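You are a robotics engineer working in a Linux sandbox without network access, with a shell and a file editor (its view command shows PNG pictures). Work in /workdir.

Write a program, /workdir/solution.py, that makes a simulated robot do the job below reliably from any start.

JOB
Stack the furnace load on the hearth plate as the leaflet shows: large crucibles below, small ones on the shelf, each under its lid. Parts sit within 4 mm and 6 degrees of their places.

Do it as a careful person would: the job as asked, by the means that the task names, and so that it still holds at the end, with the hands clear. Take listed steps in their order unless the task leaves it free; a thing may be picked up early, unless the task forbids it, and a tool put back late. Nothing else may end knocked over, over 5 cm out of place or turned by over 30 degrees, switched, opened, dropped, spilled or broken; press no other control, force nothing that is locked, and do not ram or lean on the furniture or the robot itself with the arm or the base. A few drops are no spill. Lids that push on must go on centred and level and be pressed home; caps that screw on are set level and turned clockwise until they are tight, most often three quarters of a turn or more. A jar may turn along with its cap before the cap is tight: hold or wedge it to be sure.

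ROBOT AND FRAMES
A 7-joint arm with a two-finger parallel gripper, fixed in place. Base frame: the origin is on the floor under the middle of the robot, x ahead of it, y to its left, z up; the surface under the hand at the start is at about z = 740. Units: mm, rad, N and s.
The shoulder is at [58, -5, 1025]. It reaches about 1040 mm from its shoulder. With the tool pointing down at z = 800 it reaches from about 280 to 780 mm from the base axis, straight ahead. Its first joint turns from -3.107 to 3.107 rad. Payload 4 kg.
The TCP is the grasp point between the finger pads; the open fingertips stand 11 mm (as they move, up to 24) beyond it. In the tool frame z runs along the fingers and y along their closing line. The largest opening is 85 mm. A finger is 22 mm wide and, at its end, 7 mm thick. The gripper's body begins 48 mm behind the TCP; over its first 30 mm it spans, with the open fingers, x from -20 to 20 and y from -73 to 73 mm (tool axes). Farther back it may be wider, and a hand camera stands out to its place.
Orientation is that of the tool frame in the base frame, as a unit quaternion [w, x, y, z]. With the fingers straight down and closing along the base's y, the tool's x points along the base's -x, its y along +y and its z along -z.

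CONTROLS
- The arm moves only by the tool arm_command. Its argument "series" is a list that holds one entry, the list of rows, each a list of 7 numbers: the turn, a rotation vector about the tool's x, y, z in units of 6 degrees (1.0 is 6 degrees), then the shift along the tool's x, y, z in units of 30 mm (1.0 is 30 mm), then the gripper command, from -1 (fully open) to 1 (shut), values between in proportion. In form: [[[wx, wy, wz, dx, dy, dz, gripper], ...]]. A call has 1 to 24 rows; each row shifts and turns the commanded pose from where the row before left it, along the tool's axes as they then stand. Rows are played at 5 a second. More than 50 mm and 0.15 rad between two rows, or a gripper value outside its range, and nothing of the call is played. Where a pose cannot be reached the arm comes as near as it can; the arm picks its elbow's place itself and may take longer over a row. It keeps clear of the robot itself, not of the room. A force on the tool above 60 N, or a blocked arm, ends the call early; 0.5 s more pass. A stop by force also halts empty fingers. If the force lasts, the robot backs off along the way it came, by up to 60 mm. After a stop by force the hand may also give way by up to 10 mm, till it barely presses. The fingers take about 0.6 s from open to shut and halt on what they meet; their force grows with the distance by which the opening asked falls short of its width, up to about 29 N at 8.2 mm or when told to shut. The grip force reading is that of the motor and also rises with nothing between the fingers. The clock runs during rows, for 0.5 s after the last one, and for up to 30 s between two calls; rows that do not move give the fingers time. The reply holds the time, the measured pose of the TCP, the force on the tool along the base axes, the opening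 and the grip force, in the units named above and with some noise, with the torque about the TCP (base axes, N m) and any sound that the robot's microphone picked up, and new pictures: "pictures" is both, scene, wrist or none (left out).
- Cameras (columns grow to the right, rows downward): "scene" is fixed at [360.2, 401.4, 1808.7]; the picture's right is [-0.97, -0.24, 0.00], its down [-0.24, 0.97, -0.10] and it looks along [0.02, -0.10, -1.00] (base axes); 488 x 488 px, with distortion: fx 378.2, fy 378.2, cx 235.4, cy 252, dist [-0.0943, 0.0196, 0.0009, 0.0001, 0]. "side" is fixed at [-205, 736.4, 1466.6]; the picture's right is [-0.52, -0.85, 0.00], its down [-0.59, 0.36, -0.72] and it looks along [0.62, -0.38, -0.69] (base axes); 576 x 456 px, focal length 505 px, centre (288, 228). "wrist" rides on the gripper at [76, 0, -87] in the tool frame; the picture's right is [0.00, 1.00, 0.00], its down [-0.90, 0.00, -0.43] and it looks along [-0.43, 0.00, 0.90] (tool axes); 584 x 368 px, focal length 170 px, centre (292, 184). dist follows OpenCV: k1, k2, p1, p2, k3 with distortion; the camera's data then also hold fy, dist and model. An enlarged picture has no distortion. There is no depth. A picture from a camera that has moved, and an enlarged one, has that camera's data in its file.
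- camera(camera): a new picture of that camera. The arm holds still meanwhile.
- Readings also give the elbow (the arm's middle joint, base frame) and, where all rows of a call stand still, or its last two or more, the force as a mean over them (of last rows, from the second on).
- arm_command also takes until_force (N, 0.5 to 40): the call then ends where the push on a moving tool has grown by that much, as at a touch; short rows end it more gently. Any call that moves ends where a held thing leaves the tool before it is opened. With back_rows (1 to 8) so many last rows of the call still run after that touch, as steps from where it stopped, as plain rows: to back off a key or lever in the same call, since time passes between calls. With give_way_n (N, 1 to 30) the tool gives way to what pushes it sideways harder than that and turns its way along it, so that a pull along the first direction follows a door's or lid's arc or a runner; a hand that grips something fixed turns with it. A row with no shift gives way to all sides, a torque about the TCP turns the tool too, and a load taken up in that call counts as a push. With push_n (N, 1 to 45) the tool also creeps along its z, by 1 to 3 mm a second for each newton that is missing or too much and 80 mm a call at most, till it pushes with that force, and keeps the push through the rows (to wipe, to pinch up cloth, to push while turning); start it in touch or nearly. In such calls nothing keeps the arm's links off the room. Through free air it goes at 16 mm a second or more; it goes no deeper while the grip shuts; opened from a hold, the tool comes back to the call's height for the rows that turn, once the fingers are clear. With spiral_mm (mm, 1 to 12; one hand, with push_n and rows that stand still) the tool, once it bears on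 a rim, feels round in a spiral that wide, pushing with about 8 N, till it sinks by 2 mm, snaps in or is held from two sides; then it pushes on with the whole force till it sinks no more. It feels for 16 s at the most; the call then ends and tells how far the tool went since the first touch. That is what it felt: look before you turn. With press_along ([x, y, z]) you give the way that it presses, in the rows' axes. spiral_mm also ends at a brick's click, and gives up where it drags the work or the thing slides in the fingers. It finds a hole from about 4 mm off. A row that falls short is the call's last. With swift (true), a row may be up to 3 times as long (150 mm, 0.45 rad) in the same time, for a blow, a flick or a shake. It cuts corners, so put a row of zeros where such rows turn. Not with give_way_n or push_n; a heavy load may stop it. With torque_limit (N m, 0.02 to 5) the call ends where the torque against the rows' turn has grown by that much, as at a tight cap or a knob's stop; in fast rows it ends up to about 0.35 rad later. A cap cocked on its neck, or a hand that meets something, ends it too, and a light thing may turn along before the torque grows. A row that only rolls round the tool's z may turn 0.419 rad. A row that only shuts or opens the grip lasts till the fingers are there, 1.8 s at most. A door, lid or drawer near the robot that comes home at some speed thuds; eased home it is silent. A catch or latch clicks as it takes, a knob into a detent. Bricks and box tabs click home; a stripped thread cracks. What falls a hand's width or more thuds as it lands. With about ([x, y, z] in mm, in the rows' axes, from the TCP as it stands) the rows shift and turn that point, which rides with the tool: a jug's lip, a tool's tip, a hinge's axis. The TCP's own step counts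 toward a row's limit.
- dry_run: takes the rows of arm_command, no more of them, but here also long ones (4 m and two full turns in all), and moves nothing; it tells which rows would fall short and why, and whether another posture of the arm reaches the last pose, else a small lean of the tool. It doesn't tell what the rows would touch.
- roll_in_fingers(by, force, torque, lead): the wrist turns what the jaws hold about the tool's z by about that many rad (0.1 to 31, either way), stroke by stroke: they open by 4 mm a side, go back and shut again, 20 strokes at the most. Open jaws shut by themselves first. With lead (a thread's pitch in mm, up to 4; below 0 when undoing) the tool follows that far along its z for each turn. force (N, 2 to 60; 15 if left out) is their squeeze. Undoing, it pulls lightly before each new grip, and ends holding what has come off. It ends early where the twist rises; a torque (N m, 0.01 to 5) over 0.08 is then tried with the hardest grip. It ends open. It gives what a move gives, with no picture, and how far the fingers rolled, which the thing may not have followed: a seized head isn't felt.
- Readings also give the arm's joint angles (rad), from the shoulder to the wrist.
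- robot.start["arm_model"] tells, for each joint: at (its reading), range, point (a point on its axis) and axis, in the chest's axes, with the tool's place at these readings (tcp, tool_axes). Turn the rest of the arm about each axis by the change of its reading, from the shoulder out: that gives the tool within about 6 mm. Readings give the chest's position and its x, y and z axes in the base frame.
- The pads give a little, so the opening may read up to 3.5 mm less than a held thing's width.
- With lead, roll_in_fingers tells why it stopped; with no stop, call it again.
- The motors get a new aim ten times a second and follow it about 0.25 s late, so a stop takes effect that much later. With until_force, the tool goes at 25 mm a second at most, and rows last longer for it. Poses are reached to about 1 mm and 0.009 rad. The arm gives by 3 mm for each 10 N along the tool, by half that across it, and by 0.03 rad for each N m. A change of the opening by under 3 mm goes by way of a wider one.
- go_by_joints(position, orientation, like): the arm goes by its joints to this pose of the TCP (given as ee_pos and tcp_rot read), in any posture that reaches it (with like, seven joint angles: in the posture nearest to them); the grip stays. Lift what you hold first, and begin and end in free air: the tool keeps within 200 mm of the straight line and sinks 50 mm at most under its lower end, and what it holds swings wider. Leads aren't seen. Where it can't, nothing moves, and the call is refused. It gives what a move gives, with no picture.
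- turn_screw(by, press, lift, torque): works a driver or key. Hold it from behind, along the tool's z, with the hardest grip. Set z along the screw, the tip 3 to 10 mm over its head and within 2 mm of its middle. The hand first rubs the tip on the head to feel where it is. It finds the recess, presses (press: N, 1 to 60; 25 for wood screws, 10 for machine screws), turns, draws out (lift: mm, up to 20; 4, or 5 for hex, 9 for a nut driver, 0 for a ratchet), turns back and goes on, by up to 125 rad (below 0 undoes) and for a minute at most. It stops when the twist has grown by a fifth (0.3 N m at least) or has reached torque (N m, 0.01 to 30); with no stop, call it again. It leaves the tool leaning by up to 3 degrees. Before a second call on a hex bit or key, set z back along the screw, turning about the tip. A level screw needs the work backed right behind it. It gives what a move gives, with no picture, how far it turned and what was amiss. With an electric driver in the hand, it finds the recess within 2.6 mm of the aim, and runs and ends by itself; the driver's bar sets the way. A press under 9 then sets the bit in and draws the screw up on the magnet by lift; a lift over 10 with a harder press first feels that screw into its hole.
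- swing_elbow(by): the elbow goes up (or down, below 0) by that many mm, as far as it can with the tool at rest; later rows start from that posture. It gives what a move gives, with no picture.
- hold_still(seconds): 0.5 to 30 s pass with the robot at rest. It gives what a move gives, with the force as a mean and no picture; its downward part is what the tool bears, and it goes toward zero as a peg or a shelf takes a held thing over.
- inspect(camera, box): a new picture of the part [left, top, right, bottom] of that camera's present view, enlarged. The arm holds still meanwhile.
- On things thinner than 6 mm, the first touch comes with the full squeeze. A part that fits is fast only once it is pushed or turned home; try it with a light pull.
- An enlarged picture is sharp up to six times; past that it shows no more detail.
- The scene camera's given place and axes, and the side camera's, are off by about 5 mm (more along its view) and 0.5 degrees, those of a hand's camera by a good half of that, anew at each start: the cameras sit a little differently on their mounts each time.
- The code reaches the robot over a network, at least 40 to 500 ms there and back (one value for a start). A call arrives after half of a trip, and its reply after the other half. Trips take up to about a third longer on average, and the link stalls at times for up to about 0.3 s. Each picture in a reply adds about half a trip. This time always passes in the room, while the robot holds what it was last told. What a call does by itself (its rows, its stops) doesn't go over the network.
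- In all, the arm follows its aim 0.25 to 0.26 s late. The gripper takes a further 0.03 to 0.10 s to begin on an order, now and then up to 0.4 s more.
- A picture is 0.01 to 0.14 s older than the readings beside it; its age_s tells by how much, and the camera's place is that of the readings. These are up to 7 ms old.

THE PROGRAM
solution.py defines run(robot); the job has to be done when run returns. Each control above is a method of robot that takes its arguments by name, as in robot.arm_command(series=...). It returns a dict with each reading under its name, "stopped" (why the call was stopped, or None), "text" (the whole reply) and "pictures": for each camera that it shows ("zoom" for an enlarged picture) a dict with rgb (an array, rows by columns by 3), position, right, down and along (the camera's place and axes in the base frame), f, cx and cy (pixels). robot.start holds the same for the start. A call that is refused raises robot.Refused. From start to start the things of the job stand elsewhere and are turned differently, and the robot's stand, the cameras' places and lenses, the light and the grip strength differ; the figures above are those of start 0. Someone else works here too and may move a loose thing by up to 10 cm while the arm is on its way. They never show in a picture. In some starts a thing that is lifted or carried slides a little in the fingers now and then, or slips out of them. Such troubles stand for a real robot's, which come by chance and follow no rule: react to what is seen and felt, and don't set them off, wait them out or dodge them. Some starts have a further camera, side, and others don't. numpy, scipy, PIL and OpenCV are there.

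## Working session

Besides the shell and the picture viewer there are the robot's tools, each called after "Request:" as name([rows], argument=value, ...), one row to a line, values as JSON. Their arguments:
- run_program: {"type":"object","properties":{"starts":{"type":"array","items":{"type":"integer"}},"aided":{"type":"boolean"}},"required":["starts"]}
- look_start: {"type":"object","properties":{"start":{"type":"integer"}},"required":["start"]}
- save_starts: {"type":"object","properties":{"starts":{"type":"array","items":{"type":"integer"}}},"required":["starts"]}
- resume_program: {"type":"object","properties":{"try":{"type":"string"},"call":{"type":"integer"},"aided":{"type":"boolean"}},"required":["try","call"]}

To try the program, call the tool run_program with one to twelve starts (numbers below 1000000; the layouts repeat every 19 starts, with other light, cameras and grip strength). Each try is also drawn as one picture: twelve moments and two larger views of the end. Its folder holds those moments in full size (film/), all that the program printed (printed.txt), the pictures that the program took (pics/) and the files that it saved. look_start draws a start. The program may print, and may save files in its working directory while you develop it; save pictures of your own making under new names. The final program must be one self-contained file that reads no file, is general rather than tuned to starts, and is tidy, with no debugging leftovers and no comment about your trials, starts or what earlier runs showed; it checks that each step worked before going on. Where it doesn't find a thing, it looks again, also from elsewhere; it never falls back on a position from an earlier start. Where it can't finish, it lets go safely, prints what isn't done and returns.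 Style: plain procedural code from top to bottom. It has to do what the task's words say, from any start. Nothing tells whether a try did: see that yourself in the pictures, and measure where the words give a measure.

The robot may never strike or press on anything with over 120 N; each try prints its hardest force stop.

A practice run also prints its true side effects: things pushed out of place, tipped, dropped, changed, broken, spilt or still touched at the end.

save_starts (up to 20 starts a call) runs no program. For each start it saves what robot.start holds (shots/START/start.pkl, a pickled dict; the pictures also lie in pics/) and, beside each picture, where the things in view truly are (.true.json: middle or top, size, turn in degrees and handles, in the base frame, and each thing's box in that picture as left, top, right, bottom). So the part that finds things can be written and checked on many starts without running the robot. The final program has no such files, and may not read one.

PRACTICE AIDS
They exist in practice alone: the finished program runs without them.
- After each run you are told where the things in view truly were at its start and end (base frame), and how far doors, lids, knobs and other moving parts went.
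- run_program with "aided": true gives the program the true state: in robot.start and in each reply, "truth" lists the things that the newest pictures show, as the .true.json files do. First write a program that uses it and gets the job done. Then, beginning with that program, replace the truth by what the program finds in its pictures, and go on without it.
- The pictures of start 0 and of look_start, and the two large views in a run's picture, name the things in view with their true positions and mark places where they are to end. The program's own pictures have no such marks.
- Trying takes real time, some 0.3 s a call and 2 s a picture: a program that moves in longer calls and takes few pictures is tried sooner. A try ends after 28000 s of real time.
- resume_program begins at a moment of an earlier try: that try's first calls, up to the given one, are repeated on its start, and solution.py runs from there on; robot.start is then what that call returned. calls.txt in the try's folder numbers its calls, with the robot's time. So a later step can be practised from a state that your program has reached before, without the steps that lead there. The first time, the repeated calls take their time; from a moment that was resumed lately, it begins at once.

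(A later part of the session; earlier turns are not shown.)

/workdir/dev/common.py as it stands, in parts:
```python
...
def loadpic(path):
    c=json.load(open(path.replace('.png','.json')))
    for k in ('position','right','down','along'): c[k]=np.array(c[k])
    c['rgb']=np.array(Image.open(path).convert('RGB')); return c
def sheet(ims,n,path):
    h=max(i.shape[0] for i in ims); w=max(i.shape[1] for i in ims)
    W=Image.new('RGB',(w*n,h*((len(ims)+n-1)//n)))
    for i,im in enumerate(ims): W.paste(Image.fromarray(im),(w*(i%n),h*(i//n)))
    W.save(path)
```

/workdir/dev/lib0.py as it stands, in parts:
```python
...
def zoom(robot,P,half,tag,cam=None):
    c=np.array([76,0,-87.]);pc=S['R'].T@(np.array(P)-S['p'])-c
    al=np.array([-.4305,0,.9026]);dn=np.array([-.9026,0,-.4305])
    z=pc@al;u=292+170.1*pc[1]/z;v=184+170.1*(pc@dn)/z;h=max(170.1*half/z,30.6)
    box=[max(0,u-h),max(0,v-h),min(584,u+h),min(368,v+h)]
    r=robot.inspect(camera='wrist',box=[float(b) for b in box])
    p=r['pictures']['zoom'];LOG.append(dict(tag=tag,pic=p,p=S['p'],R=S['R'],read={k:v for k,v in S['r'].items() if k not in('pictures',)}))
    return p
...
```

```bash
cd /workdir/dev; ls -la; cat p1_base.py p2_parts.py p3_geo.py p4_move.py
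```

```text
total 104
drwxr-xr-x 2 agent agent  4096 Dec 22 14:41 .
drwxr-xr-x 7 agent agent  4096 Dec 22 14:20 ..
-rw-r--r-- 1 agent agent   924 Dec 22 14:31 P0.pkl
-rw-r--r-- 1 agent agent  1528 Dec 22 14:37 collect.py
-rw-r--r-- 1 agent agent  1538 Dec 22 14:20 common.py
-rw-r--r-- 1 agent agent  1911 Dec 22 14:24 lib0.py
-rw-r--r-- 1 agent agent  1494 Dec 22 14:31 m1.py
-rw-r--r-- 1 agent agent  1105 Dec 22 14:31 m2.py
-rw-r--r-- 1 agent agent   846 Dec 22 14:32 m3.py
-rw-r--r-- 1 agent agent  1555 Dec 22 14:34 m4.py
-rw-r--r-- 1 agent agent   827 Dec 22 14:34 m5.py
-rw-r--r-- 1 agent agent  3348 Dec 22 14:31 meas.py
-rw-r--r-- 1 agent agent   617 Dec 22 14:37 p1_base.py
-rw-r--r-- 1 agent agent  1844 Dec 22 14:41 p2_parts.py
-rw-r--r-- 1 agent agent  5205 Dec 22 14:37 p3_geo.py
-rw-r--r-- 1 agent agent  2428 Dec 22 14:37 p4_move.py
-rw-r--r-- 1 agent agent  1812 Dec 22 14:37 p5_bench.py
-rw-r--r-- 1 agent agent 18619 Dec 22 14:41 p6_see.py
-rw-r--r-- 1 agent agent   953 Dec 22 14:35 t1.py
-rw-r--r-- 1 agent agent   611 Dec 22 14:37 t2.py
-rw-r--r-- 1 agent agent  2348 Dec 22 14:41 t3.py
"""Stacks the furnace load on the hearth plate in the order of the leaflet.

Lengths are in mm and angles in rad, in the base frame unless a name says otherwise.
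"""
from types import SimpleNamespace

import cv2
import numpy as np
from scipy.optimize import least_squares
from scipy.spatial.transform import Rotation

UP = np.array([0.0, 0.0, 1.0])

# The robot.
SHOULDER = np.array([58.0, -5.0, 1025.0])
UPPER_ARM, FOREARM, WRIST_TO_TCP = 420.8, 314.4, 309.5
FULL_OPENING = 85.0
CAMERA_PLACE = np.array([76.2, 0.0, -86.75])
CAMERA_AXES = np.array([[0.0, -0.9027, -0.4303], [1.0, 0.0, 0.0], [0.0, -0.4303, 0.9027]])

# Round parts. Each piece is a convex outline of (radius, height) corners from the foot up;
# bore is the edge of a crucible's mouth, and grip the height at which the fingertips end.
KNOB = [(6.3, 9.0), (6.8, 19.0), (5.8, 20.0)]
SHAPES = {
    "large crucible": SimpleNamespace(
        pieces=[[(17.0, 0.0), (18.0, 1.2), (19.15, 39.2), (18.5, 40.0)]], bore=(16.2, 39.4), tan=False,
        radius=19.15, height=40.0, width=38.0, grip=15.0, count=4),
    "large lid": SimpleNamespace(
        pieces=[[(20.2, 5.0), (20.2, 7.3), (19.4, 8.0), (7.0, 9.0)], KNOB], bore=None, tan=False,
        radius=20.2, height=20.0, width=13.4, grip=10.5, count=4),
    "prop": SimpleNamespace(
        pieces=[[(10.0, 0.0), (11.0, 1.0), (11.0, 73.2), (10.2, 74.0)], [(5.0, 74.0), (5.0, 82.3), (3.3, 84.0)]],
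        bore=None, tan=True, radius=11.0, height=84.0, width=22.0, grip=42.0, count=3),
    "small crucible": SimpleNamespace(
        pieces=[[(11.6, 0.0), (12.6, 1.2), (13.75, 35.2), (13.1, 36.0)]], bore=(11.0, 35.4), tan=False,
        radius=13.75, height=36.0, width=27.0, grip=13.0, count=4),
    "small lid": SimpleNamespace(
        pieces=[[(14.9, 5.0), (14.9, 7.3), (14.1, 8.0), (7.0, 9.0)], KNOB], bore=None, tan=False,
        radius=14.9, height=20.0, width=13.4, grip=10.5, count=4),
    "hearth plate": SimpleNamespace(
        half=(100.0, 64.0), top=20.0, well=19.1, hole=12.1, tan=False, radius=119.0, height=20.0, count=1),
    "shelf": SimpleNamespace(
        half=(95.0, 57.0), top=12.0, well=13.9, hole=6.3, tan=True, radius=111.0, height=28.0,
        width=12.0, grip=13.5, count=1),
}
PLATES = ("hearth plate", "shelf")
WELLS = [(-32.0, 32.0), (32.0, 32.0), (-32.0, -32.0), (32.0, -32.0)]
POSTS = [(-80.0, 42.0), (80.0, 0.0), (-80.0, -42.0)]
HANDLE_HALF = (20.0, 6.0)
LEAFLET_SLOPE, LEAFLET_HEIGHT = np.radians(58.0), 260.0


# ---------------------------------------------------------------- geometry

def turn(rotvec):
    return Rotation.from_rotvec(rotvec).as_matrix()


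def turn_between(a, b):
    """The rotation vector, in the axes of a, that leads from orientation a to b."""
    return Rotation.from_matrix(a.T @ b).as_rotvec()


def wrap(angle):
    return (angle + np.pi) % (2 * np.pi) - np.pi


def level(heading):
    return np.array([np.cos(heading), np.sin(heading), 0.0])


def heading_of(vector):
    return np.arctan2(vector[1], vector[0])


def flat(vector):
    return np.hypot(vector[..., 0], vector[..., 1])


def at_height(point, z):
    return np.array([point[0], point[1], z])


def hand_axes(heading, lean):
    """Fingers down, the camera's side towards heading, the fingertips leaned that way too."""
    down = np.column_stack([level(heading), level(heading - np.pi / 2), -UP])
    return down @ turn([0.0, lean, 0.0])


def hand_heading(axes):
    return heading_of(axes[:, 1]) + np.pi / 2


def fingertip(opening):
    """How far the fingertips stand beyond the TCP; they swing on links as they close."""
    return np.sqrt(56.7 ** 2 - (opening / 2 - 5.5) ** 2) - 32.0


def hand_boxes(opening):
    """The fingers and the palm as boxes (low corner, high corner) in the tool frame."""
    tip, y = fingertip(opening), opening / 2
    finger = [((-11, y, tip - 20), (11, y + 8, tip)),
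              ((-12, y, tip - 38), (12, y + 14, tip - 20)),
              ((-19, y, tip - 62), (19, y + 32, tip - 38))]
    other = [((a[0], -b[1], a[2]), (b[0], -a[1], b[2])) for a, b in finger]
    return np.array(finger + other + [((-20, -74, -95), (20, 74, -42))], float)


# ---------------------------------------------------------------- pictures

def project(view, points):
    x, y, z = np.moveaxis((points - view.place) @ view.axes, -1, 0)
    z = np.maximum(z, 1.0)
    x, y = x / z, y / z
    if view.dist is not None:
        k1, k2, p1, p2, k3 = view.dist
        r2 = x * x + y * y
        gain = 1 + r2 * (k1 + r2 * (k2 + r2 * k3))
        x, y = (x * gain + 2 * p1 * x * y + p2 * (r2 + 2 * x * x),
                y * gain + 2 * p2 * x * y + p1 * (r2 + 2 * y * y))
    return np.stack([view.f * x + view.cx, view.f * y + view.cy], -1)


def sample(image, pixels):
    grid = (pixels - 0.5).astype(np.float32)
    return cv2.remap(image, grid[..., 0], grid[..., 1], cv2.INTER_LINEAR, borderMode=cv2.BORDER_REPLICATE)


def remount(view, mount):
    """Corrects a wrist view for the camera's shift (mm) and turn (mrad) on its mount."""
    view.place = view.given_place + view.given_axes @ mount[:3]
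    view.axes = view.given_axes @ turn(mount[3:] / 1000)


def make_view(job, picture, on_wrist):
    """A picture with its camera's data, its blue-to-red ratio and its brightness."""
    place = np.array(picture["position"], float)
    axes = Rotation.from_matrix(np.column_stack([picture[k] for k in ("right", "down", "along")])).as_matrix()
    rgb = cv2.GaussianBlur(np.asarray(picture["rgb"], np.float32), (0, 0), 0.7)
    view = SimpleNamespace(rgb=rgb, blue=np.log((rgb[..., 2] + 12) / (rgb[..., 0] + 12)), light=rgb.mean(2),
                           given_place=place, given_axes=axes, place=place, axes=axes, f=picture["f"],
                           cx=picture["cx"], cy=picture["cy"], dist=picture.get("dist"), on_wrist=on_wrist)
    if on_wrist:
        view.tool_axes = axes @ CAMERA_AXES.T
        view.tcp = place - view.tool_axes @ CAMERA_PLACE
        view.opening = job.opening
        remount(view, job.mount)
    return view


def in_sight(view, points, border=2):
    """Which points lie inside the picture and not behind the fingers or the palm."""
    pixels = project(view, points)
    height, width = view.light.shape
    seen = ((pixels > border) & (pixels < (width - border, height - border))).all(-1)
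    if view.on_wrist:
        eye = (view.place - view.tcp) @ view.tool_axes
        rays = (points[seen] - view.place) @ view.tool_axes + 1e-9
        free = np.ones(len(rays), bool)
        for low, high in hand_boxes(view.opening):
            a, b = (low - 0.6 - eye) / rays, (high + 0.6 - eye) / rays
            enter, leave = np.minimum(a, b).max(1), np.maximum(a, b).min(1)
            free &= (enter > leave) | (enter > 1) | (leave < 0)
        seen[seen] = free
    return seen


def close_up(job, points, margin=6.0):
    """An enlarged wrist picture that just takes in these points."""
    wide = job.wrist_view
    eye = SimpleNamespace(given_place=job.tcp + job.axes @ CAMERA_PLACE, given_axes=job.axes @ CAMERA_AXES,
                          f=wide.f, cx=wide.cx, cy=wide.cy, dist=None)
    remount(eye, job.mount)
    pixels = project(eye, np.concatenate([points + d for d in margin * np.vstack([np.eye(3), -np.eye(3)])]))
    size = np.array(wide.light.shape[::-1], float)
    low, high = np.clip(pixels.min(0), 0, size), np.clip(pixels.max(0), 0, size)
    half = size / 2 * np.clip(((high - low) / size).max(), 1 / 6, 1)
    middle = np.clip((low + high) / 2, half, size - half)
    reply = job.robot.inspect(camera="wrist", box=[float(v) for v in (*(middle - half), *(middle + half))])
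    return make_view(job, reply["pictures"]["zoom"], True)


# ---------------------------------------------------------------- moving

def take_readings(job, reply):
    w, x, y, z = reply["tcp_rot"]
    job.tcp = np.array(reply["ee_pos"], float)
    job.axes = Rotation.from_quat([x, y, z, w]).as_matrix()
    job.opening = float(reply["width"])
    job.reply = reply


def side_angle(point, axes):
    """How far the camera's side of the hand is turned from pointing away from the shoulder."""
    return wrap(hand_heading(axes) - heading_of(point - SHOULDER))


def pose_between(start, goal, share, start_side=None):
    """A pose on the straight way. The hand turns about the vertical, never through its last joint's stop."""
    (p0, a0), (p1, a1) = start, goal
    side0 = side_angle(p0, a0) if start_side is None else start_side
    sweep = side_angle(p1, a1) - side0 + wrap(heading_of(p1 - SHOULDER) - heading_of(p0 - SHOULDER))
    rest = turn_between(turn(sweep * UP) @ a0, a1)
    return p0 + share * (p1 - p0), turn(share * sweep * UP) @ a0 @ turn(share * rest)


def move(job, point, axes=None, step=40.0, **options):
    """Moves the TCP straight to a pose, easing in and out. Tells whether it went without a stop."""
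    start, goal = (job.tcp, job.axes), (point, job.axes if axes is None else axes)
    roll = job.reply["joint angles"][6]
    side = roll + wrap(side_angle(*start) - roll)
    swing = 4 * np.linalg.norm(turn_between(job.axes, pose_between(start, goal, 0.25, side)[1]))
    rows = max(np.linalg.norm(point - job.tcp) / step, swing / 0.13)
    speeds = np.ones(int(np.ceil(rows)) or 1)
    if rows > 2:
        speeds = np.r_[0.4, 0.75, speeds[2:], 0.7, 0.3]
    poses = [start] + [pose_between(start, goal, s, side) for s in np.cumsum(speeds) / speeds.sum()]
    series = [[*(turn_between(a0, a1) / np.radians(6)), *((p1 - p0) @ a0 / 30), job.grip]
              for (p0, a0), (p1, a1) in zip(poses, poses[1:])]
    for first in range(0, len(series), 24):
        chunk = [[float(v) for v in row] for row in series[first:first + 24]]
        take_readings(job, job.robot.arm_command(series=[chunk], **options))
        if job.reply["stopped"]:
            return False
    return True


def set_fingers(job, opening):
    """Opens or closes the fingers to about this width; 0 is the full squeeze."""
    job.grip = float(np.clip(1 - 2 * opening / FULL_OPENING, -1, 1))
    take_readings(job, job.robot.arm_command(series=[[[0.0] * 6 + [job.grip]] * 2]))
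```

```bash
cd /workdir/dev; cat p5_bench.py p6_see.py; cat t3.py common.py collect.py
```

```text
# ---------------------------------------------------------------- the bench

def grid(origin, right, xs, ys):
    """A level grid of points: columns run along right, rows at right angles to it."""
    x, y = np.meshgrid(xs, ys)
    return origin + x[..., None] * right + y[..., None] * np.cross(UP, right)


def bare_bench(views, points):
    """Which of these points show the bench's blue top in at least one view."""
    bare = np.zeros(points.shape[:2], bool)
    for view in views:
        seen = in_sight(view, points)
        blue = sample(view.blue, project(view, points))
        if seen.any():
            bare |= seen & (blue > np.percentile(view.blue, 96) - 0.15)
    return cv2.morphologyEx(bare.astype(np.uint8), cv2.MORPH_OPEN, np.ones((3, 3), np.uint8))


def find_bench(job, views):
    """Finds the bench's front edge, its axes, and the walls at its right end and its back."""
    steps = np.arange(-1300.0, 1300.0, 4.0)
    points = grid(job.table * UP, level(0.0), steps, steps)
    bare = bare_bench(views, points)
    count, labels, stats, _ = cv2.connectedComponentsWithStats(cv2.dilate(bare, np.ones((15, 15), np.uint8)))
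    if count < 2:
        raise RuntimeError("the bench was not found")
    bare &= (labels == 1 + stats[1:, cv2.CC_STAT_AREA].argmax()).astype(np.uint8)
    rim = points[(bare > 0) & (cv2.erode(bare, np.ones((3, 3), np.uint8)) == 0)]

    def straightness(heading):
        depth = rim @ level(heading)
        near = np.percentile(depth, 0.5)
        return np.exp(-((depth - near) / 8) ** 2).sum() * (near > 100)

    job.ahead = level(max(np.radians(np.arange(-180, 180, 0.25)), key=straightness))
    job.right = np.cross(job.ahead, UP)
    job.front, job.back = np.percentile(rim @ job.ahead, [0.5, 99.7])
    job.wall = np.percentile(rim @ job.right, 99.7)


# ---------------------------------------------------------------- outlines

def make_part(kind, foot, heading=0.0):
    """A part's pose is the middle of its underside and its axes; seat tells where it is stacked."""
    return SimpleNamespace(kind=kind, shape=SHAPES[kind], foot=np.array(foot, float), axes=turn(heading * UP), seat=None)


def on_part(part, points):
    return part.foot + np.asarray(points, float) @ part.axes.T


def ring(x, y, z, radius, angles):
    out = np.column_stack([np.cos(angles), np.sin(angles), 0 * angles])
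    return np.array([x, y, z]) + radius * out, np.cross(UP, out)


def stroke(a, b, count):
    a, b = np.array(a, float), np.array(b, float)
    return a + np.linspace(0.08, 0.92, count)[:, None] * (b - a), np.tile((b - a) / np.linalg.norm(b - a), (count, 1))


def round_outline(shape, eye):
    """The edges at which a round part stands against what lies behind it, seen from eye (part's frame)."""
    angles = np.radians(np.arange(0, 360, 6.0))
    facing = heading_of(eye)
    curves = []
    for piece in shape.pieces:
        corners = np.array([(0, piece[0][1]), *piece, (0, piece[-1][1])])
        along = np.diff(corners, axis=0)
        limits = [(r * dz - dr * (z - eye[2])) * np.ones(1) for (r, z), (dr, dz) in zip(corners, along)]
        lit = [dz * flat(eye) * np.cos(angles) > limit for (dr, dz), limit in zip(along, limits)]
        for i, (r, z) in enumerate(piece):
            if z > 0:
                curves.append(ring(0, 0, z, r, facing + angles[lit[i] != lit[i + 1]]))
            rise = along[i + 1][1]
            if rise > 5 and abs(limits[i + 1][0]) < rise * flat(eye):
                for side in np.array([-1, 1]) * np.arccos(limits[i + 1][0] / (rise * flat(eye))):
                    out = level(facing + side)
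                    curves.append(stroke(r * out + z * UP, piece[i + 1][0] * out + piece[i + 1][1] * UP, int(rise / 3)))
    if shape.bore:
        r, z = shape.bore
        curves.append(ring(0, 0, z, r, facing + angles[flat(eye) * np.cos(angles) > -0.15 * (eye[2] - z)]))
    return curves


def plate_outline(shape):
    """The upper edges of a plate's sides, wells and holes."""
    (a, b), z = shape.half, shape.top - 0.8
    curves = [ring(x, y, z, shape.well, np.radians(np.arange(0, 360, 10.0))) for x, y in WELLS]
    curves += [ring(x, y, z, shape.hole, np.radians(np.arange(0, 360, 12.0))) for x, y in POSTS]
    curves += [stroke((-a, y, z), (a, y, z), 36) for y in (-b, b)]
    return curves + [stroke((x, -b, z), (x, b, z), 24) for x in (-a, a)]


def box_distance(points, half, z0, z1):
    out = np.stack([abs(points[..., 0]) - half[0], abs(points[..., 1]) - half[1],
                    abs(points[..., 2] - (z0 + z1) / 2) - (z1 - z0) / 2], -1)
    return np.linalg.norm(np.maximum(out, 0), axis=-1) + np.minimum(out.max(-1), 0)


def part_distance(part, points):
    """How far points lie outside a part; below 0 inside."""
    local, shape = (points - part.foot) @ part.axes, part.shape
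    if part.kind in PLATES:
        return np.minimum(box_distance(local, shape.half, 0, shape.top),
                          box_distance(local, HANDLE_HALF, 0, shape.height))
    local = np.stack([flat(local), 0 * local[..., 0], local[..., 2]], -1)
    return np.min([box_distance(local, (max(r for r, _ in piece), 1e3), piece[0][1], piece[-1][1])
                   for piece in shape.pieces], 0)


def outline(view, part, others=()):
    """The part's outline points that this view shows, and their directions, in the part's frame."""
    eye = (view.place - part.foot) @ part.axes
    curves = plate_outline(part.shape) if part.kind in PLATES else round_outline(part.shape, eye)
    local, tangents = (np.concatenate(c) for c in zip(*curves))
    points = on_part(part, local)
    seen = in_sight(view, points, 4)
    rays = view.place - points
    rays /= np.linalg.norm(rays, axis=1)[:, None]
    trail = points[:, None] + rays[:, None] * np.arange(2.0, 130.0, 2.5)[:, None]
    if not getattr(part.shape, "bore", None):
        seen &= part_distance(part, trail).min(1) > -1.0
    for other in others:
        if other is not part and flat(other.foot - part.foot) < other.shape.radius + part.shape.radius + 100:
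            seen &= part_distance(other, trail).min(1) > (0.0 if other.kind in PLATES else 1.5)
    return local[seen], tangents[seen]


# ---------------------------------------------------------------- fitting outlines to pictures

def edge_normals(view, points, tangents):
    """Where points fall in the picture, the direction across their edge, and the pixels per mm there."""
    pixels = project(view, points)
    along = project(view, points + 0.1 * tangents) - pixels
    normals = along[..., ::-1] * (1, -1) / (np.linalg.norm(along, axis=-1, keepdims=True) + 1e-9)
    return pixels, normals, view.f / ((points - view.place) @ view.axes[:, 2])


def match_edges(view, points, tangents, reach):
    """Finds the strongest edge across each point within reach (mm)."""
    pixels, normals, scale = edge_normals(view, points, tangents)
    span = max(2.0, np.ceil(reach * np.median(scale)))
    steps = np.arange(-span - 1, span + 1.1, 0.5)
    line = pixels[:, None] + steps[:, None] * normals[:, None]
    colours = np.mean([sample(view.rgb, line + k * (normals[:, ::-1] * (1, -1))[:, None]) for k in (-1.5, 0, 1.5)], 0)
    slope = np.linalg.norm(colours[:, 2:] - colours[:, :-2], axis=2)
    best = 1 + (slope * np.exp(-0.5 * (steps[1:-1] / span) ** 2))[:, 1:-1].argmax(1)
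    before, peak, after = (slope[np.arange(len(best)), best + k] for k in (-1, 0, 1))
    shift = steps[best + 1] + np.clip(0.25 * (before - after) / np.minimum(before - 2 * peak + after, -1e-6), -0.5, 0.5)
    sharp = peak > 1.5 + 0.025 * colours.mean((1, 2))
    return SimpleNamespace(pixels=pixels + shift[:, None] * normals, normals=normals, scale=scale, sharp=sharp)


def edge_gaps(view, points, match):
    return (((project(view, points) - match.pixels) * match.normals).sum(1) / match.scale)[match.sharp]


def soften(gaps, scale):
    """Residuals in which stray edges count for little."""
    return np.sign(gaps) * np.sqrt(np.log1p((gaps / scale) ** 2)) * scale / 0.3


def shifted(part, change, frame):
    """The part shifted (mm) and turned about its middle (rad) along the axes of frame."""
    middle = on_part(part, [0, 0, part.shape.height / 2])
    rotation = turn(frame @ change[3:])
    return SimpleNamespace(**{**vars(part), "foot": middle + frame @ change[:3] + rotation @ (part.foot - middle),
                              "axes": rotation @ part.axes})


def search_pose(view, part, spans, frame=np.eye(3), others=()):
    """The pose on a coarse grid, up to spans away, at which the outline lies best on edges."""
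    local, tangents = outline(view, part, others)
    if len(local) < 15:
        return part
    size = np.ptp(local, axis=0).max() / 2
    pitch = max(0.8, max(spans[:3]) / 9)
    counts = np.ceil(np.array(spans) * [1, 1, 1, size, size, size] / pitch).astype(int)
    axes = np.meshgrid(*[np.linspace(-s, s, 2 * n + 1) for s, n in zip(spans, counts)])
    changes = np.stack(axes, -1).reshape(-1, 6)[:30000]
    middle = on_part(part, [0, 0, part.shape.height / 2])
    points = on_part(part, local[::2])
    _, normals, scale = edge_normals(view, points, tangents[::2] @ part.axes.T)
    turns = Rotation.from_rotvec(changes[:, 3:] @ frame.T).as_matrix()
    pixels = project(view, (points - middle) @ turns.transpose(0, 2, 1) + (middle + changes[:, :3] @ frame.T)[:, None])
    across = max(1.0, 0.6 * pitch * np.median(scale))
    tones = np.log(cv2.GaussianBlur(view.rgb, (0, 0), across / 2) + 20)
    steps = np.linalg.norm(sample(tones, pixels + across * normals) - sample(tones, pixels - across * normals), axis=2)
    scores = (steps / (steps + 0.25)).mean(1)
    return shifted(part, changes[scores.argmax()], frame)


def fit_pose(view, part, slack, frame=np.eye(3), others=(), reaches=(2.0, 1.2, 0.7)):
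    """Fits a part's outline to a picture; slack tells how free each shift and turn is (0: not at all).

    Returns the fitted part and the share of its visible outline that lies on edges.
    """
    slack = np.array(slack, float)
    free = np.flatnonzero(slack)
    change = np.zeros(6)
    for reach in reaches:
        posed = shifted(part, change, frame)
        local, tangents = outline(view, posed, others)
        if len(local) < 20:
            return part, 0.0
        match = match_edges(view, on_part(posed, local), tangents @ posed.axes.T, reach)

        def gaps(units):
            change[free] = units * slack[free]
            return edge_gaps(view, on_part(shifted(part, change, frame), local), match)

        best = least_squares(lambda units: np.r_[soften(gaps(units), reach / 4), units],
                             change[free] / slack[free], max_nfev=20).x
        close = abs(gaps(best)) < 0.25 + 0.6 / np.median(match.scale)
    return shifted(part, change, frame), close.sum() / len(local)


def calibrate(job, views):
    """Fits the wrist camera's mounting, the bench's height and the hearth plate's pose to many views at once."""
    hearth = job.hearth
    slack = np.array([2.5, 2.5, 2.5, 4, 4, 4, 10, 10, 3, 0.1])
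    units = np.r_[job.mount / slack[:6], np.zeros(4)]

    def apply(units):
        values = units * slack
        for view in views:
            remount(view, values[:6])
        return shifted(hearth, np.r_[values[6:9], 0, 0, values[9]], np.eye(3))

    guesses = [search_pose(view, hearth, (9, 9, 0, 0, 0, 0.025), others=job.parts) for view in views]
    guesses = [fit_pose(view, guess, (5, 5, 5, 0, 0, 0.05), others=job.parts)[0] for view, guess in zip(views, guesses)]
    for reach in (1.5, 1.5, 1.0, 0.7):
        found = []
        for view, guess in zip(views, guesses):
            local, tangents = outline(view, guess, job.parts)
            if len(local) > 40:
                found.append((view, local, match_edges(view, on_part(guess, local), tangents @ guess.axes.T, reach)))

        def gaps(units):
            posed = apply(units)
            return np.concatenate([edge_gaps(view, on_part(posed, local), match) for view, local, match in found])

        softness = 5.0 if guesses[0] is not guesses[-1] else reach / 4
        units = least_squares(lambda u: np.r_[soften(gaps(u), softness), u], units, max_nfev=30).x
        guesses = [apply(units)] * len(views)
    job.mount = units[:6] * slack[:6]
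    hearth.foot, hearth.axes = guesses[0].foot, guesses[0].axes
    job.table = hearth.foot[2]
    return float(np.median(abs(gaps(units))))


# ---------------------------------------------------------------- finding the parts

def ramp(values, low, high):
    return np.clip((values - low) / (high - low), 0, 1)


def top_view(job, view, middle, half, z):
    """The picture spread on a level plane in 1 mm cells, with its colours told against the bench's."""
    points = grid(at_height(middle, z), job.right, np.arange(-half[0], half[0], 1.0), np.arange(-half[1], half[1], 1.0))
    pixels = project(view, points)
    blue, light = sample(view.blue, pixels) - job.bench_blue, sample(view.light, pixels) / job.bench_light
    coarse = in_sight(view, points[::4, ::4]).astype(np.uint8)
    seen = cv2.resize(cv2.erode(coarse, np.ones((3, 3), np.uint8)), blue.shape[::-1], interpolation=cv2.INTER_NEAREST)
    tan = ramp(-blue, 0.48, 0.58) * ramp(blue, -1.15, -1.0) * ramp(light, 0.5, 0.7)
    pale = ramp(-blue, 0.13, 0.22) * ramp(blue, -0.62, -0.52)
    return SimpleNamespace(points=points, seen=seen.astype(np.float32), blue=blue, light=light, tan=tan, pale=pale,
                           white=pale * ramp(light, 0.7, 1.0))


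def round_scores(job, view, top, kind):
    """For the cells where it is worth trying, how much the picture looks like that part standing there."""
    shape = SHAPES[kind]
    origin = top.points[0, 0]
    to_cells = np.column_stack([job.right, job.ahead, UP])
    eye = (view.place - origin) @ to_cells
    (r0, z0), (r1, z1) = shape.pieces[0][1], max(shape.pieces[0], key=lambda corner: (corner[0], corner[1]))
    rows, columns = np.mgrid[0:top.seen.shape[0]:2, 0:top.seen.shape[1]:2]
    feet = np.column_stack([columns.ravel(), rows.ravel()]).astype(float)
    material = top.tan if shape.tan else top.white

    def read(image, feet, z, offsets):
        cells = eye[:2] + (feet[:, None] + offsets - eye[:2]) * (eye[2] / (eye[2] - np.reshape(z, (-1, 1))))
        return cv2.remap(image, *cells.astype(np.float32).transpose(2, 0, 1), cv2.INTER_LINEAR)

    spokes = np.column_stack([np.cos(np.arange(24) * np.pi / 12), np.sin(np.arange(24) * np.pi / 12)])
    hopeful = [read(material * top.seen, part, z1, (r1 - 1.5) * spokes[::4]).mean(1) > 0.6
               for part in np.array_split(feet, len(feet) // 30000 + 1)]
    feet = feet[np.concatenate(hopeful)][:30000]
    if not len(feet):
        return feet, np.zeros(0)
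    s0, s1 = eye[2] / (eye[2] - z0), eye[2] / (eye[2] - z1)
    away = feet - eye[:2]
    upper = (away @ spokes.T * (s1 - s0) + r1 * s1 - r0 * s0 > 0)[..., None]
    edge = np.where(upper, (eye[:2] + away * s1)[:, None] + r1 * s1 * spokes, (eye[:2] + away * s0)[:, None] + r0 * s0 * spokes)
    inner, outer = (edge + 0.5 + d * spokes for d in (-1.8, 2.2))
    differs = np.maximum(1 - sample(material, outer), ramp(sample(top.light, inner) / sample(top.light, outer), 1.3, 1.7))
    seen = sample(top.seen, outer) * (outer > 0).all(-1) * (outer < top.seen.shape[::-1]).all(-1)
    scores = (sample(material, inner) * differs * seen).sum(1) / np.maximum(seen.sum(1), 19)
    rim = np.median(read(top.light, feet, z1, (r1 - 1.5) * spokes), axis=1)
    if shape.bore:
        mouth = read(top.light, feet, z1, 0.6 * shape.bore[0] * spokes)
        scores *= ramp(rim / np.percentile(mouth, 70, axis=1), 1.1, 1.25) * ramp(rim, 1.2, 1.5)
    elif shape.tan:
        shaft = read(material, feet, np.linspace(5, z1, 12), np.zeros((12, 2)))
        scores *= ramp(shaft.mean(1), 0.6, 0.9)
    else:
        face = np.concatenate([share * r1 * spokes[::2] for share in (0.1, 0.3, 0.5, 0.7)])
        scores *= ramp(np.percentile(read(top.light, feet, z1, face), 5, axis=1) / rim, 0.45, 0.6) * ramp(rim, 1.3, 1.6)
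        scores *= ramp(read(material, feet, z1, face).mean(1), 0.7, 0.9)
    return origin + feet @ to_cells[:, :2].T, scores


def spot_round_parts(job, view, middle, half, z):
    """The round parts that one view shows standing at height z, as (score, part), the best first."""
    top = top_view(job, view, middle, half, z)
    spotted = []
    for kind in SHAPES:
        if kind in PLATES:
            continue
        feet, scores = round_scores(job, view, top, kind)
        while len(scores) and scores.max() > 0.45:
            best = scores.argmax()
            near = flat(feet - feet[best]) < 2.9
            foot = np.average(feet[near], axis=0, weights=scores[near] ** 8)
            if fixture_distance(job, foot + 10 * UP) > 5:
                spotted.append((scores[best], make_part(kind, foot)))
            scores = np.where(flat(feet - foot) < 20, 0, scores)
    return sorted(spotted, key=lambda item: -item[0])


def spot_plate(job, views, kind):
    """Finds a plate lying on the bench by its colour and size, and tells its ends apart by their holes."""
    shape = SHAPES[kind]
    middle = (job.wall - 520) * job.right + (job.front + 230) * job.ahead
    tops = [top_view(job, view, middle, (520, 260), job.table + shape.top) for view in views]
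    fitting = sum(top.seen * (top.tan if shape.tan else top.pale * ramp(-top.light, -1.6, -1.3)) for top in tops)
    likeness = (fitting / np.maximum(sum(top.seen for top in tops), 1))[::4, ::4].astype(np.float32)
    cells = grid(np.zeros(3), level(0.0), *[np.arange(-132.0, 133.0, 4.0)] * 2)
    best = (0.0, None, None)
    for angle in np.radians(np.arange(0, 180, 2.0)):
        beyond = (abs(cells @ turn(angle * UP))[..., :2] - shape.half).max(-1)
        inside, band = beyond < 0, (beyond > 2) & (beyond < 12)
        scores = cv2.filter2D(likeness, -1, inside / inside.sum() - band / band.sum(), borderType=cv2.BORDER_CONSTANT)
        if scores.max() > best[0]:
            best = (scores.max(), angle, tops[0].points[::4, ::4].reshape(-1, 3)[scores.argmax()])
    if best[0] < 0.5:
        return None
    fits = []
    for heading in heading_of(job.right) + best[1] + np.array([0, np.pi]):
        plate = make_part(kind, at_height(best[2], job.table), heading)
        view = max(views, key=lambda v: len(outline(v, plate)[0]))
        fits.append(fit_pose(view, search_pose(view, plate, (8, 8, 0, 0, 0, 0.04)), (5, 5, 0, 0, 0, 0.05)))
    plate, support = max(fits, key=lambda fit: fit[1])
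    return plate if support > 0.5 else None


def find_leaflets(job, views):
    """The leaflets on their stands, each as (left, right, foot) along the bench's axes."""
    across, depth = np.arange(job.wall - 1400, job.wall, 3.0), np.arange(job.front + 280, job.back - 20, 3.0)
    covered = 1 - bare_bench(views, grid(job.table * UP, job.right, across, depth))
    covered = cv2.morphologyEx(covered, cv2.MORPH_OPEN, np.ones((41, 85), np.uint8), borderValue=0)
    count, labels, stats, _ = cv2.connectedComponentsWithStats(covered)
    job.leaflets = []
    for label in range(1, count):
        columns = np.flatnonzero((labels == label).any(0))
        foot = np.median((labels[:, columns] == label).argmax(0)[-100:])
        job.leaflets.append((across[columns[0]], across[columns[-1]], depth[int(foot)]))


def fixture_distance(job, points):
    """How far points are from the walls and the leaflets."""
    u, v, z = points @ job.right, points @ job.ahead, points[..., 2] - job.table
    distance = np.minimum(job.wall - u, job.back - v)
    for left, right, foot in job.leaflets:
        off_face = np.maximum(z * np.cos(LEAFLET_SLOPE) - (v - foot) * np.sin(LEAFLET_SLOPE), z - LEAFLET_HEIGHT)
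        beside = np.maximum(left - u, u - right)
        distance = np.minimum(distance, np.hypot(np.maximum(off_face, 0), np.maximum(beside, 0))
                              + np.minimum(np.maximum(off_face, beside), 0))
    return distance


def learn_bench_colour(job, views):
    points = grid(job.table * UP, job.right, np.arange(job.wall - 900, job.wall, 4.0), job.front + np.arange(0, 400, 4.0))
    bare = bare_bench(views, points) > 0
    colours = [(sample(view.blue, project(view, points))[mask], sample(view.light, project(view, points))[mask])
               for view in views for mask in [bare & in_sight(view, points)]]
    job.bench_blue, job.bench_light = (float(np.median(np.concatenate(c))) for c in zip(*colours))


import sys,glob,time,json
exec(''.join(open(f).read() for f in ('p1_base.py','p2_parts.py','p3_geo.py','p4_move.py','p5_bench.py','p6_see.py')))
import common
np.set_printoptions(precision=2,suppress=True,linewidth=160)
NAME={'shelf prop':'prop','large crucible lid':'large lid','small crucible lid':'small lid','furnace shelf':'shelf'}
for s in map(int,sys.argv[1:]):
    st=common.start(s);T=common.truth(s)
    job=SimpleNamespace(mount=np.zeros(6),table=740.0,opening=85,parts=[])
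    first=[make_view(job,p,k=='wrist') for k,p in st['pictures'].items()]
    views=[make_view(job,common.loadpic(f),True) for f in sorted(glob.glob(f'../runs/005_start{s}/pics/*zoom.png'))]
    t=time.time()
    wide=[v for v in first if v.on_wrist]
    find_bench(job,first[:2]);learn_bench_colour(job,views[:6]);find_leaflets(job,views[:6]+first[:2])
    print('start',s,'colour',round(job.bench_blue,2),round(job.bench_light),'leaflets',np.array(job.leaflets)-[job.wall,job.wall,job.front],round(time.time()-t,1))
    for kind in PLATES:
        p=spot_plate(job,views[:6],kind);tr=[x for x in T if NAME.get(x['name'],x['name'])==kind][0]
        print('  ',kind,None if p is None else (p.foot[:2]-tr['centre'][:2],round(np.degrees(heading_of(p.axes[:,0]))-tr['yaw'],1)),round(time.time()-t,1))
        job.parts.append(p)
    job.hearth=job.parts[0];tr=[x for x in T if x['name']=='hearth plate'][0]
    r=calibrate(job,views)
    print('   calib',round(r,3),job.mount,job.hearth.foot-tr['centre']+[0,0,10],round(np.degrees(heading_of(job.hearth.axes[:,0]))-tr['yaw'],1),round(time.time()-t,1))
    G=[]
    for i,v in enumerate(views[:6]):
        for sc,p in spot_round_parts(job,v,(job.wall-520)*job.right+(job.front+300)*job.ahead,(560,360),job.table):
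            g=[g for g in G if g[0].kind==p.kind and flat(g[0].foot-p.foot)<8]
            if g: g[0][1].append(round(float(sc),2))
            else: G.append((p,[round(float(sc),2)]))
    for kind in list(SHAPES)[:5]:
        out=[]
        for p,sc in G:
            if p.kind==kind:
                d=min([flat(p.foot-x['centre']) for x in T if NAME.get(x['name'],x['name'])==kind])
                out.append(f"{sc}"+(f"e{d:.1f}" if d<8 else f"?({p.foot@job.right-job.wall:.0f},{p.foot@job.ahead-job.front:.0f})"))
        print('  ',kind,len(out),' '.join(out))
    print(round(time.time()-t,1))
import pickle,json,glob,numpy as np,cv2
from PIL import Image
def project(cam,P):
    P=np.asarray(P,float)-np.asarray(cam['position'])
    z=P@np.asarray(cam['along']); x=P@np.asarray(cam['right'])/z; y=P@np.asarray(cam['down'])/z
    if cam.get('dist') is not None:
        k1,k2,p1,p2,k3=cam['dist']; r2=x*x+y*y; s=1+k1*r2+k2*r2*r2+k3*r2**3
        x,y=x*s+2*p1*x*y+p2*(r2+2*x*x), y*s+p1*(r2+2*y*y)+2*p2*x*y
    return np.stack([cam['f']*x+cam['cx'],cam.get('fy',cam['f'])*y+cam['cy']],-1)
def ortho(cam,c,yaw,z,w,h,s):
    u,v=np.meshgrid((np.arange(int(w*s))+.5)/s-w/2,h/2-(np.arange(int(h*s))+.5)/s)
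    ca,sa=np.cos(yaw),np.sin(yaw)
    P=np.stack([c[0]+ca*u-sa*v,c[1]+sa*u+ca*v,np.full_like(u,z)],-1)
    m=project(cam,P).astype(np.float32)-.5
    return cv2.remap(cam['rgb'],m[...,0],m[...,1],cv2.INTER_CUBIC)
def start(s): return pickle.load(open(f'/workdir/shots/{s}/start.pkl','rb'))
def truth(s):
    T={}
    for f in glob.glob(f'/workdir/shots/{s}/pics/*.true.json'):
        for t in json.load(open(f))['things']: T[(t['name'],tuple(t['centre']))]=t
    return list(T.values())
def loadpic(path):
    c=json.load(open(path.replace('.png','.json')))
    for k in ('position','right','down','along'): c[k]=np.array(c[k])
    c['rgb']=np.array(Image.open(path).convert('RGB')); return c
def sheet(ims,n,path):
    h=max(i.shape[0] for i in ims); w=max(i.shape[1] for i in ims)
    W=Image.new('RGB',(w*n,h*((len(ims)+n-1)//n)))
    for i,im in enumerate(ims): W.paste(Image.fromarray(im),(w*(i%n),h*(i//n)))
    W.save(path)
def bench_point(job,u,v,z): return u*job.right+v*job.ahead+z*UP
def run(robot):
    job=SimpleNamespace(robot=robot,grip=-1.0,mount=np.zeros(6),table=740.0)
    take_readings(job,robot.start)
    views=[make_view(job,p,k=='wrist') for k,p in robot.start['pictures'].items()]
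    job.wrist_view=[v for v in views if v.on_wrist][0]
    find_bench(job,views)
    print(np.degrees(heading_of(job.ahead)),job.front,job.back,job.wall)
    def rep():
        r=job.reply;print(job.tcp,r['joint angles'],r['elbow'],'wall',round(job.wall-np.array(r['elbow'])@job.right),r['stopped'])
    axes=hand_axes(heading_of(job.ahead),0.3)
    us=[-250,0,min(250,job.wall-200)]
    if job.tcp@job.right>0: us=us[::-1]
    for u in us:
        move(job,bench_point(job,u,job.front+230,1090)-axes@CAMERA_PLACE,axes);rep()
        for v0,v1 in ((-10,300),(250,600)):
            close_up(job,np.array([bench_point(job,u+du,job.front+v,740) for du in(-230,230) for v in (v0,v1)]))
    T=[t for t in robot.start['truth'] if t['name']=='hearth plate'][0]
    H=np.array(T['centre'])+[0,0,10];x=level(np.radians(T['yaw']));y=np.cross(UP,x)
    pts=np.array([H+a*x+b*y for a in(-100,100) for b in(-64,64)])
    for side,lean in ((-1.3,0.),(0,.45),(1.3,0.)):
        axes=hand_axes(heading_of(job.ahead)+side,lean)
        sight=axes@CAMERA_AXES@np.array([0,-.15,1]);sight/=np.linalg.norm(sight)
        move(job,H-230*sight-axes@CAMERA_PLACE,axes);rep()
        close_up(job,pts)
    r=robot.swing_elbow(by=60);print(r['text']);take_readings(job,r);rep()
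```

```bash
cd /workdir/dev; python3 -c "
import common,glob
f=sorted(glob.glob('../runs/005_start9/pics/*zoom.png'))
common.sheet([common.loadpic(x)['rgb'] for x in f],3,'/tmp/a.png')
"
```

```text
(no output)
```

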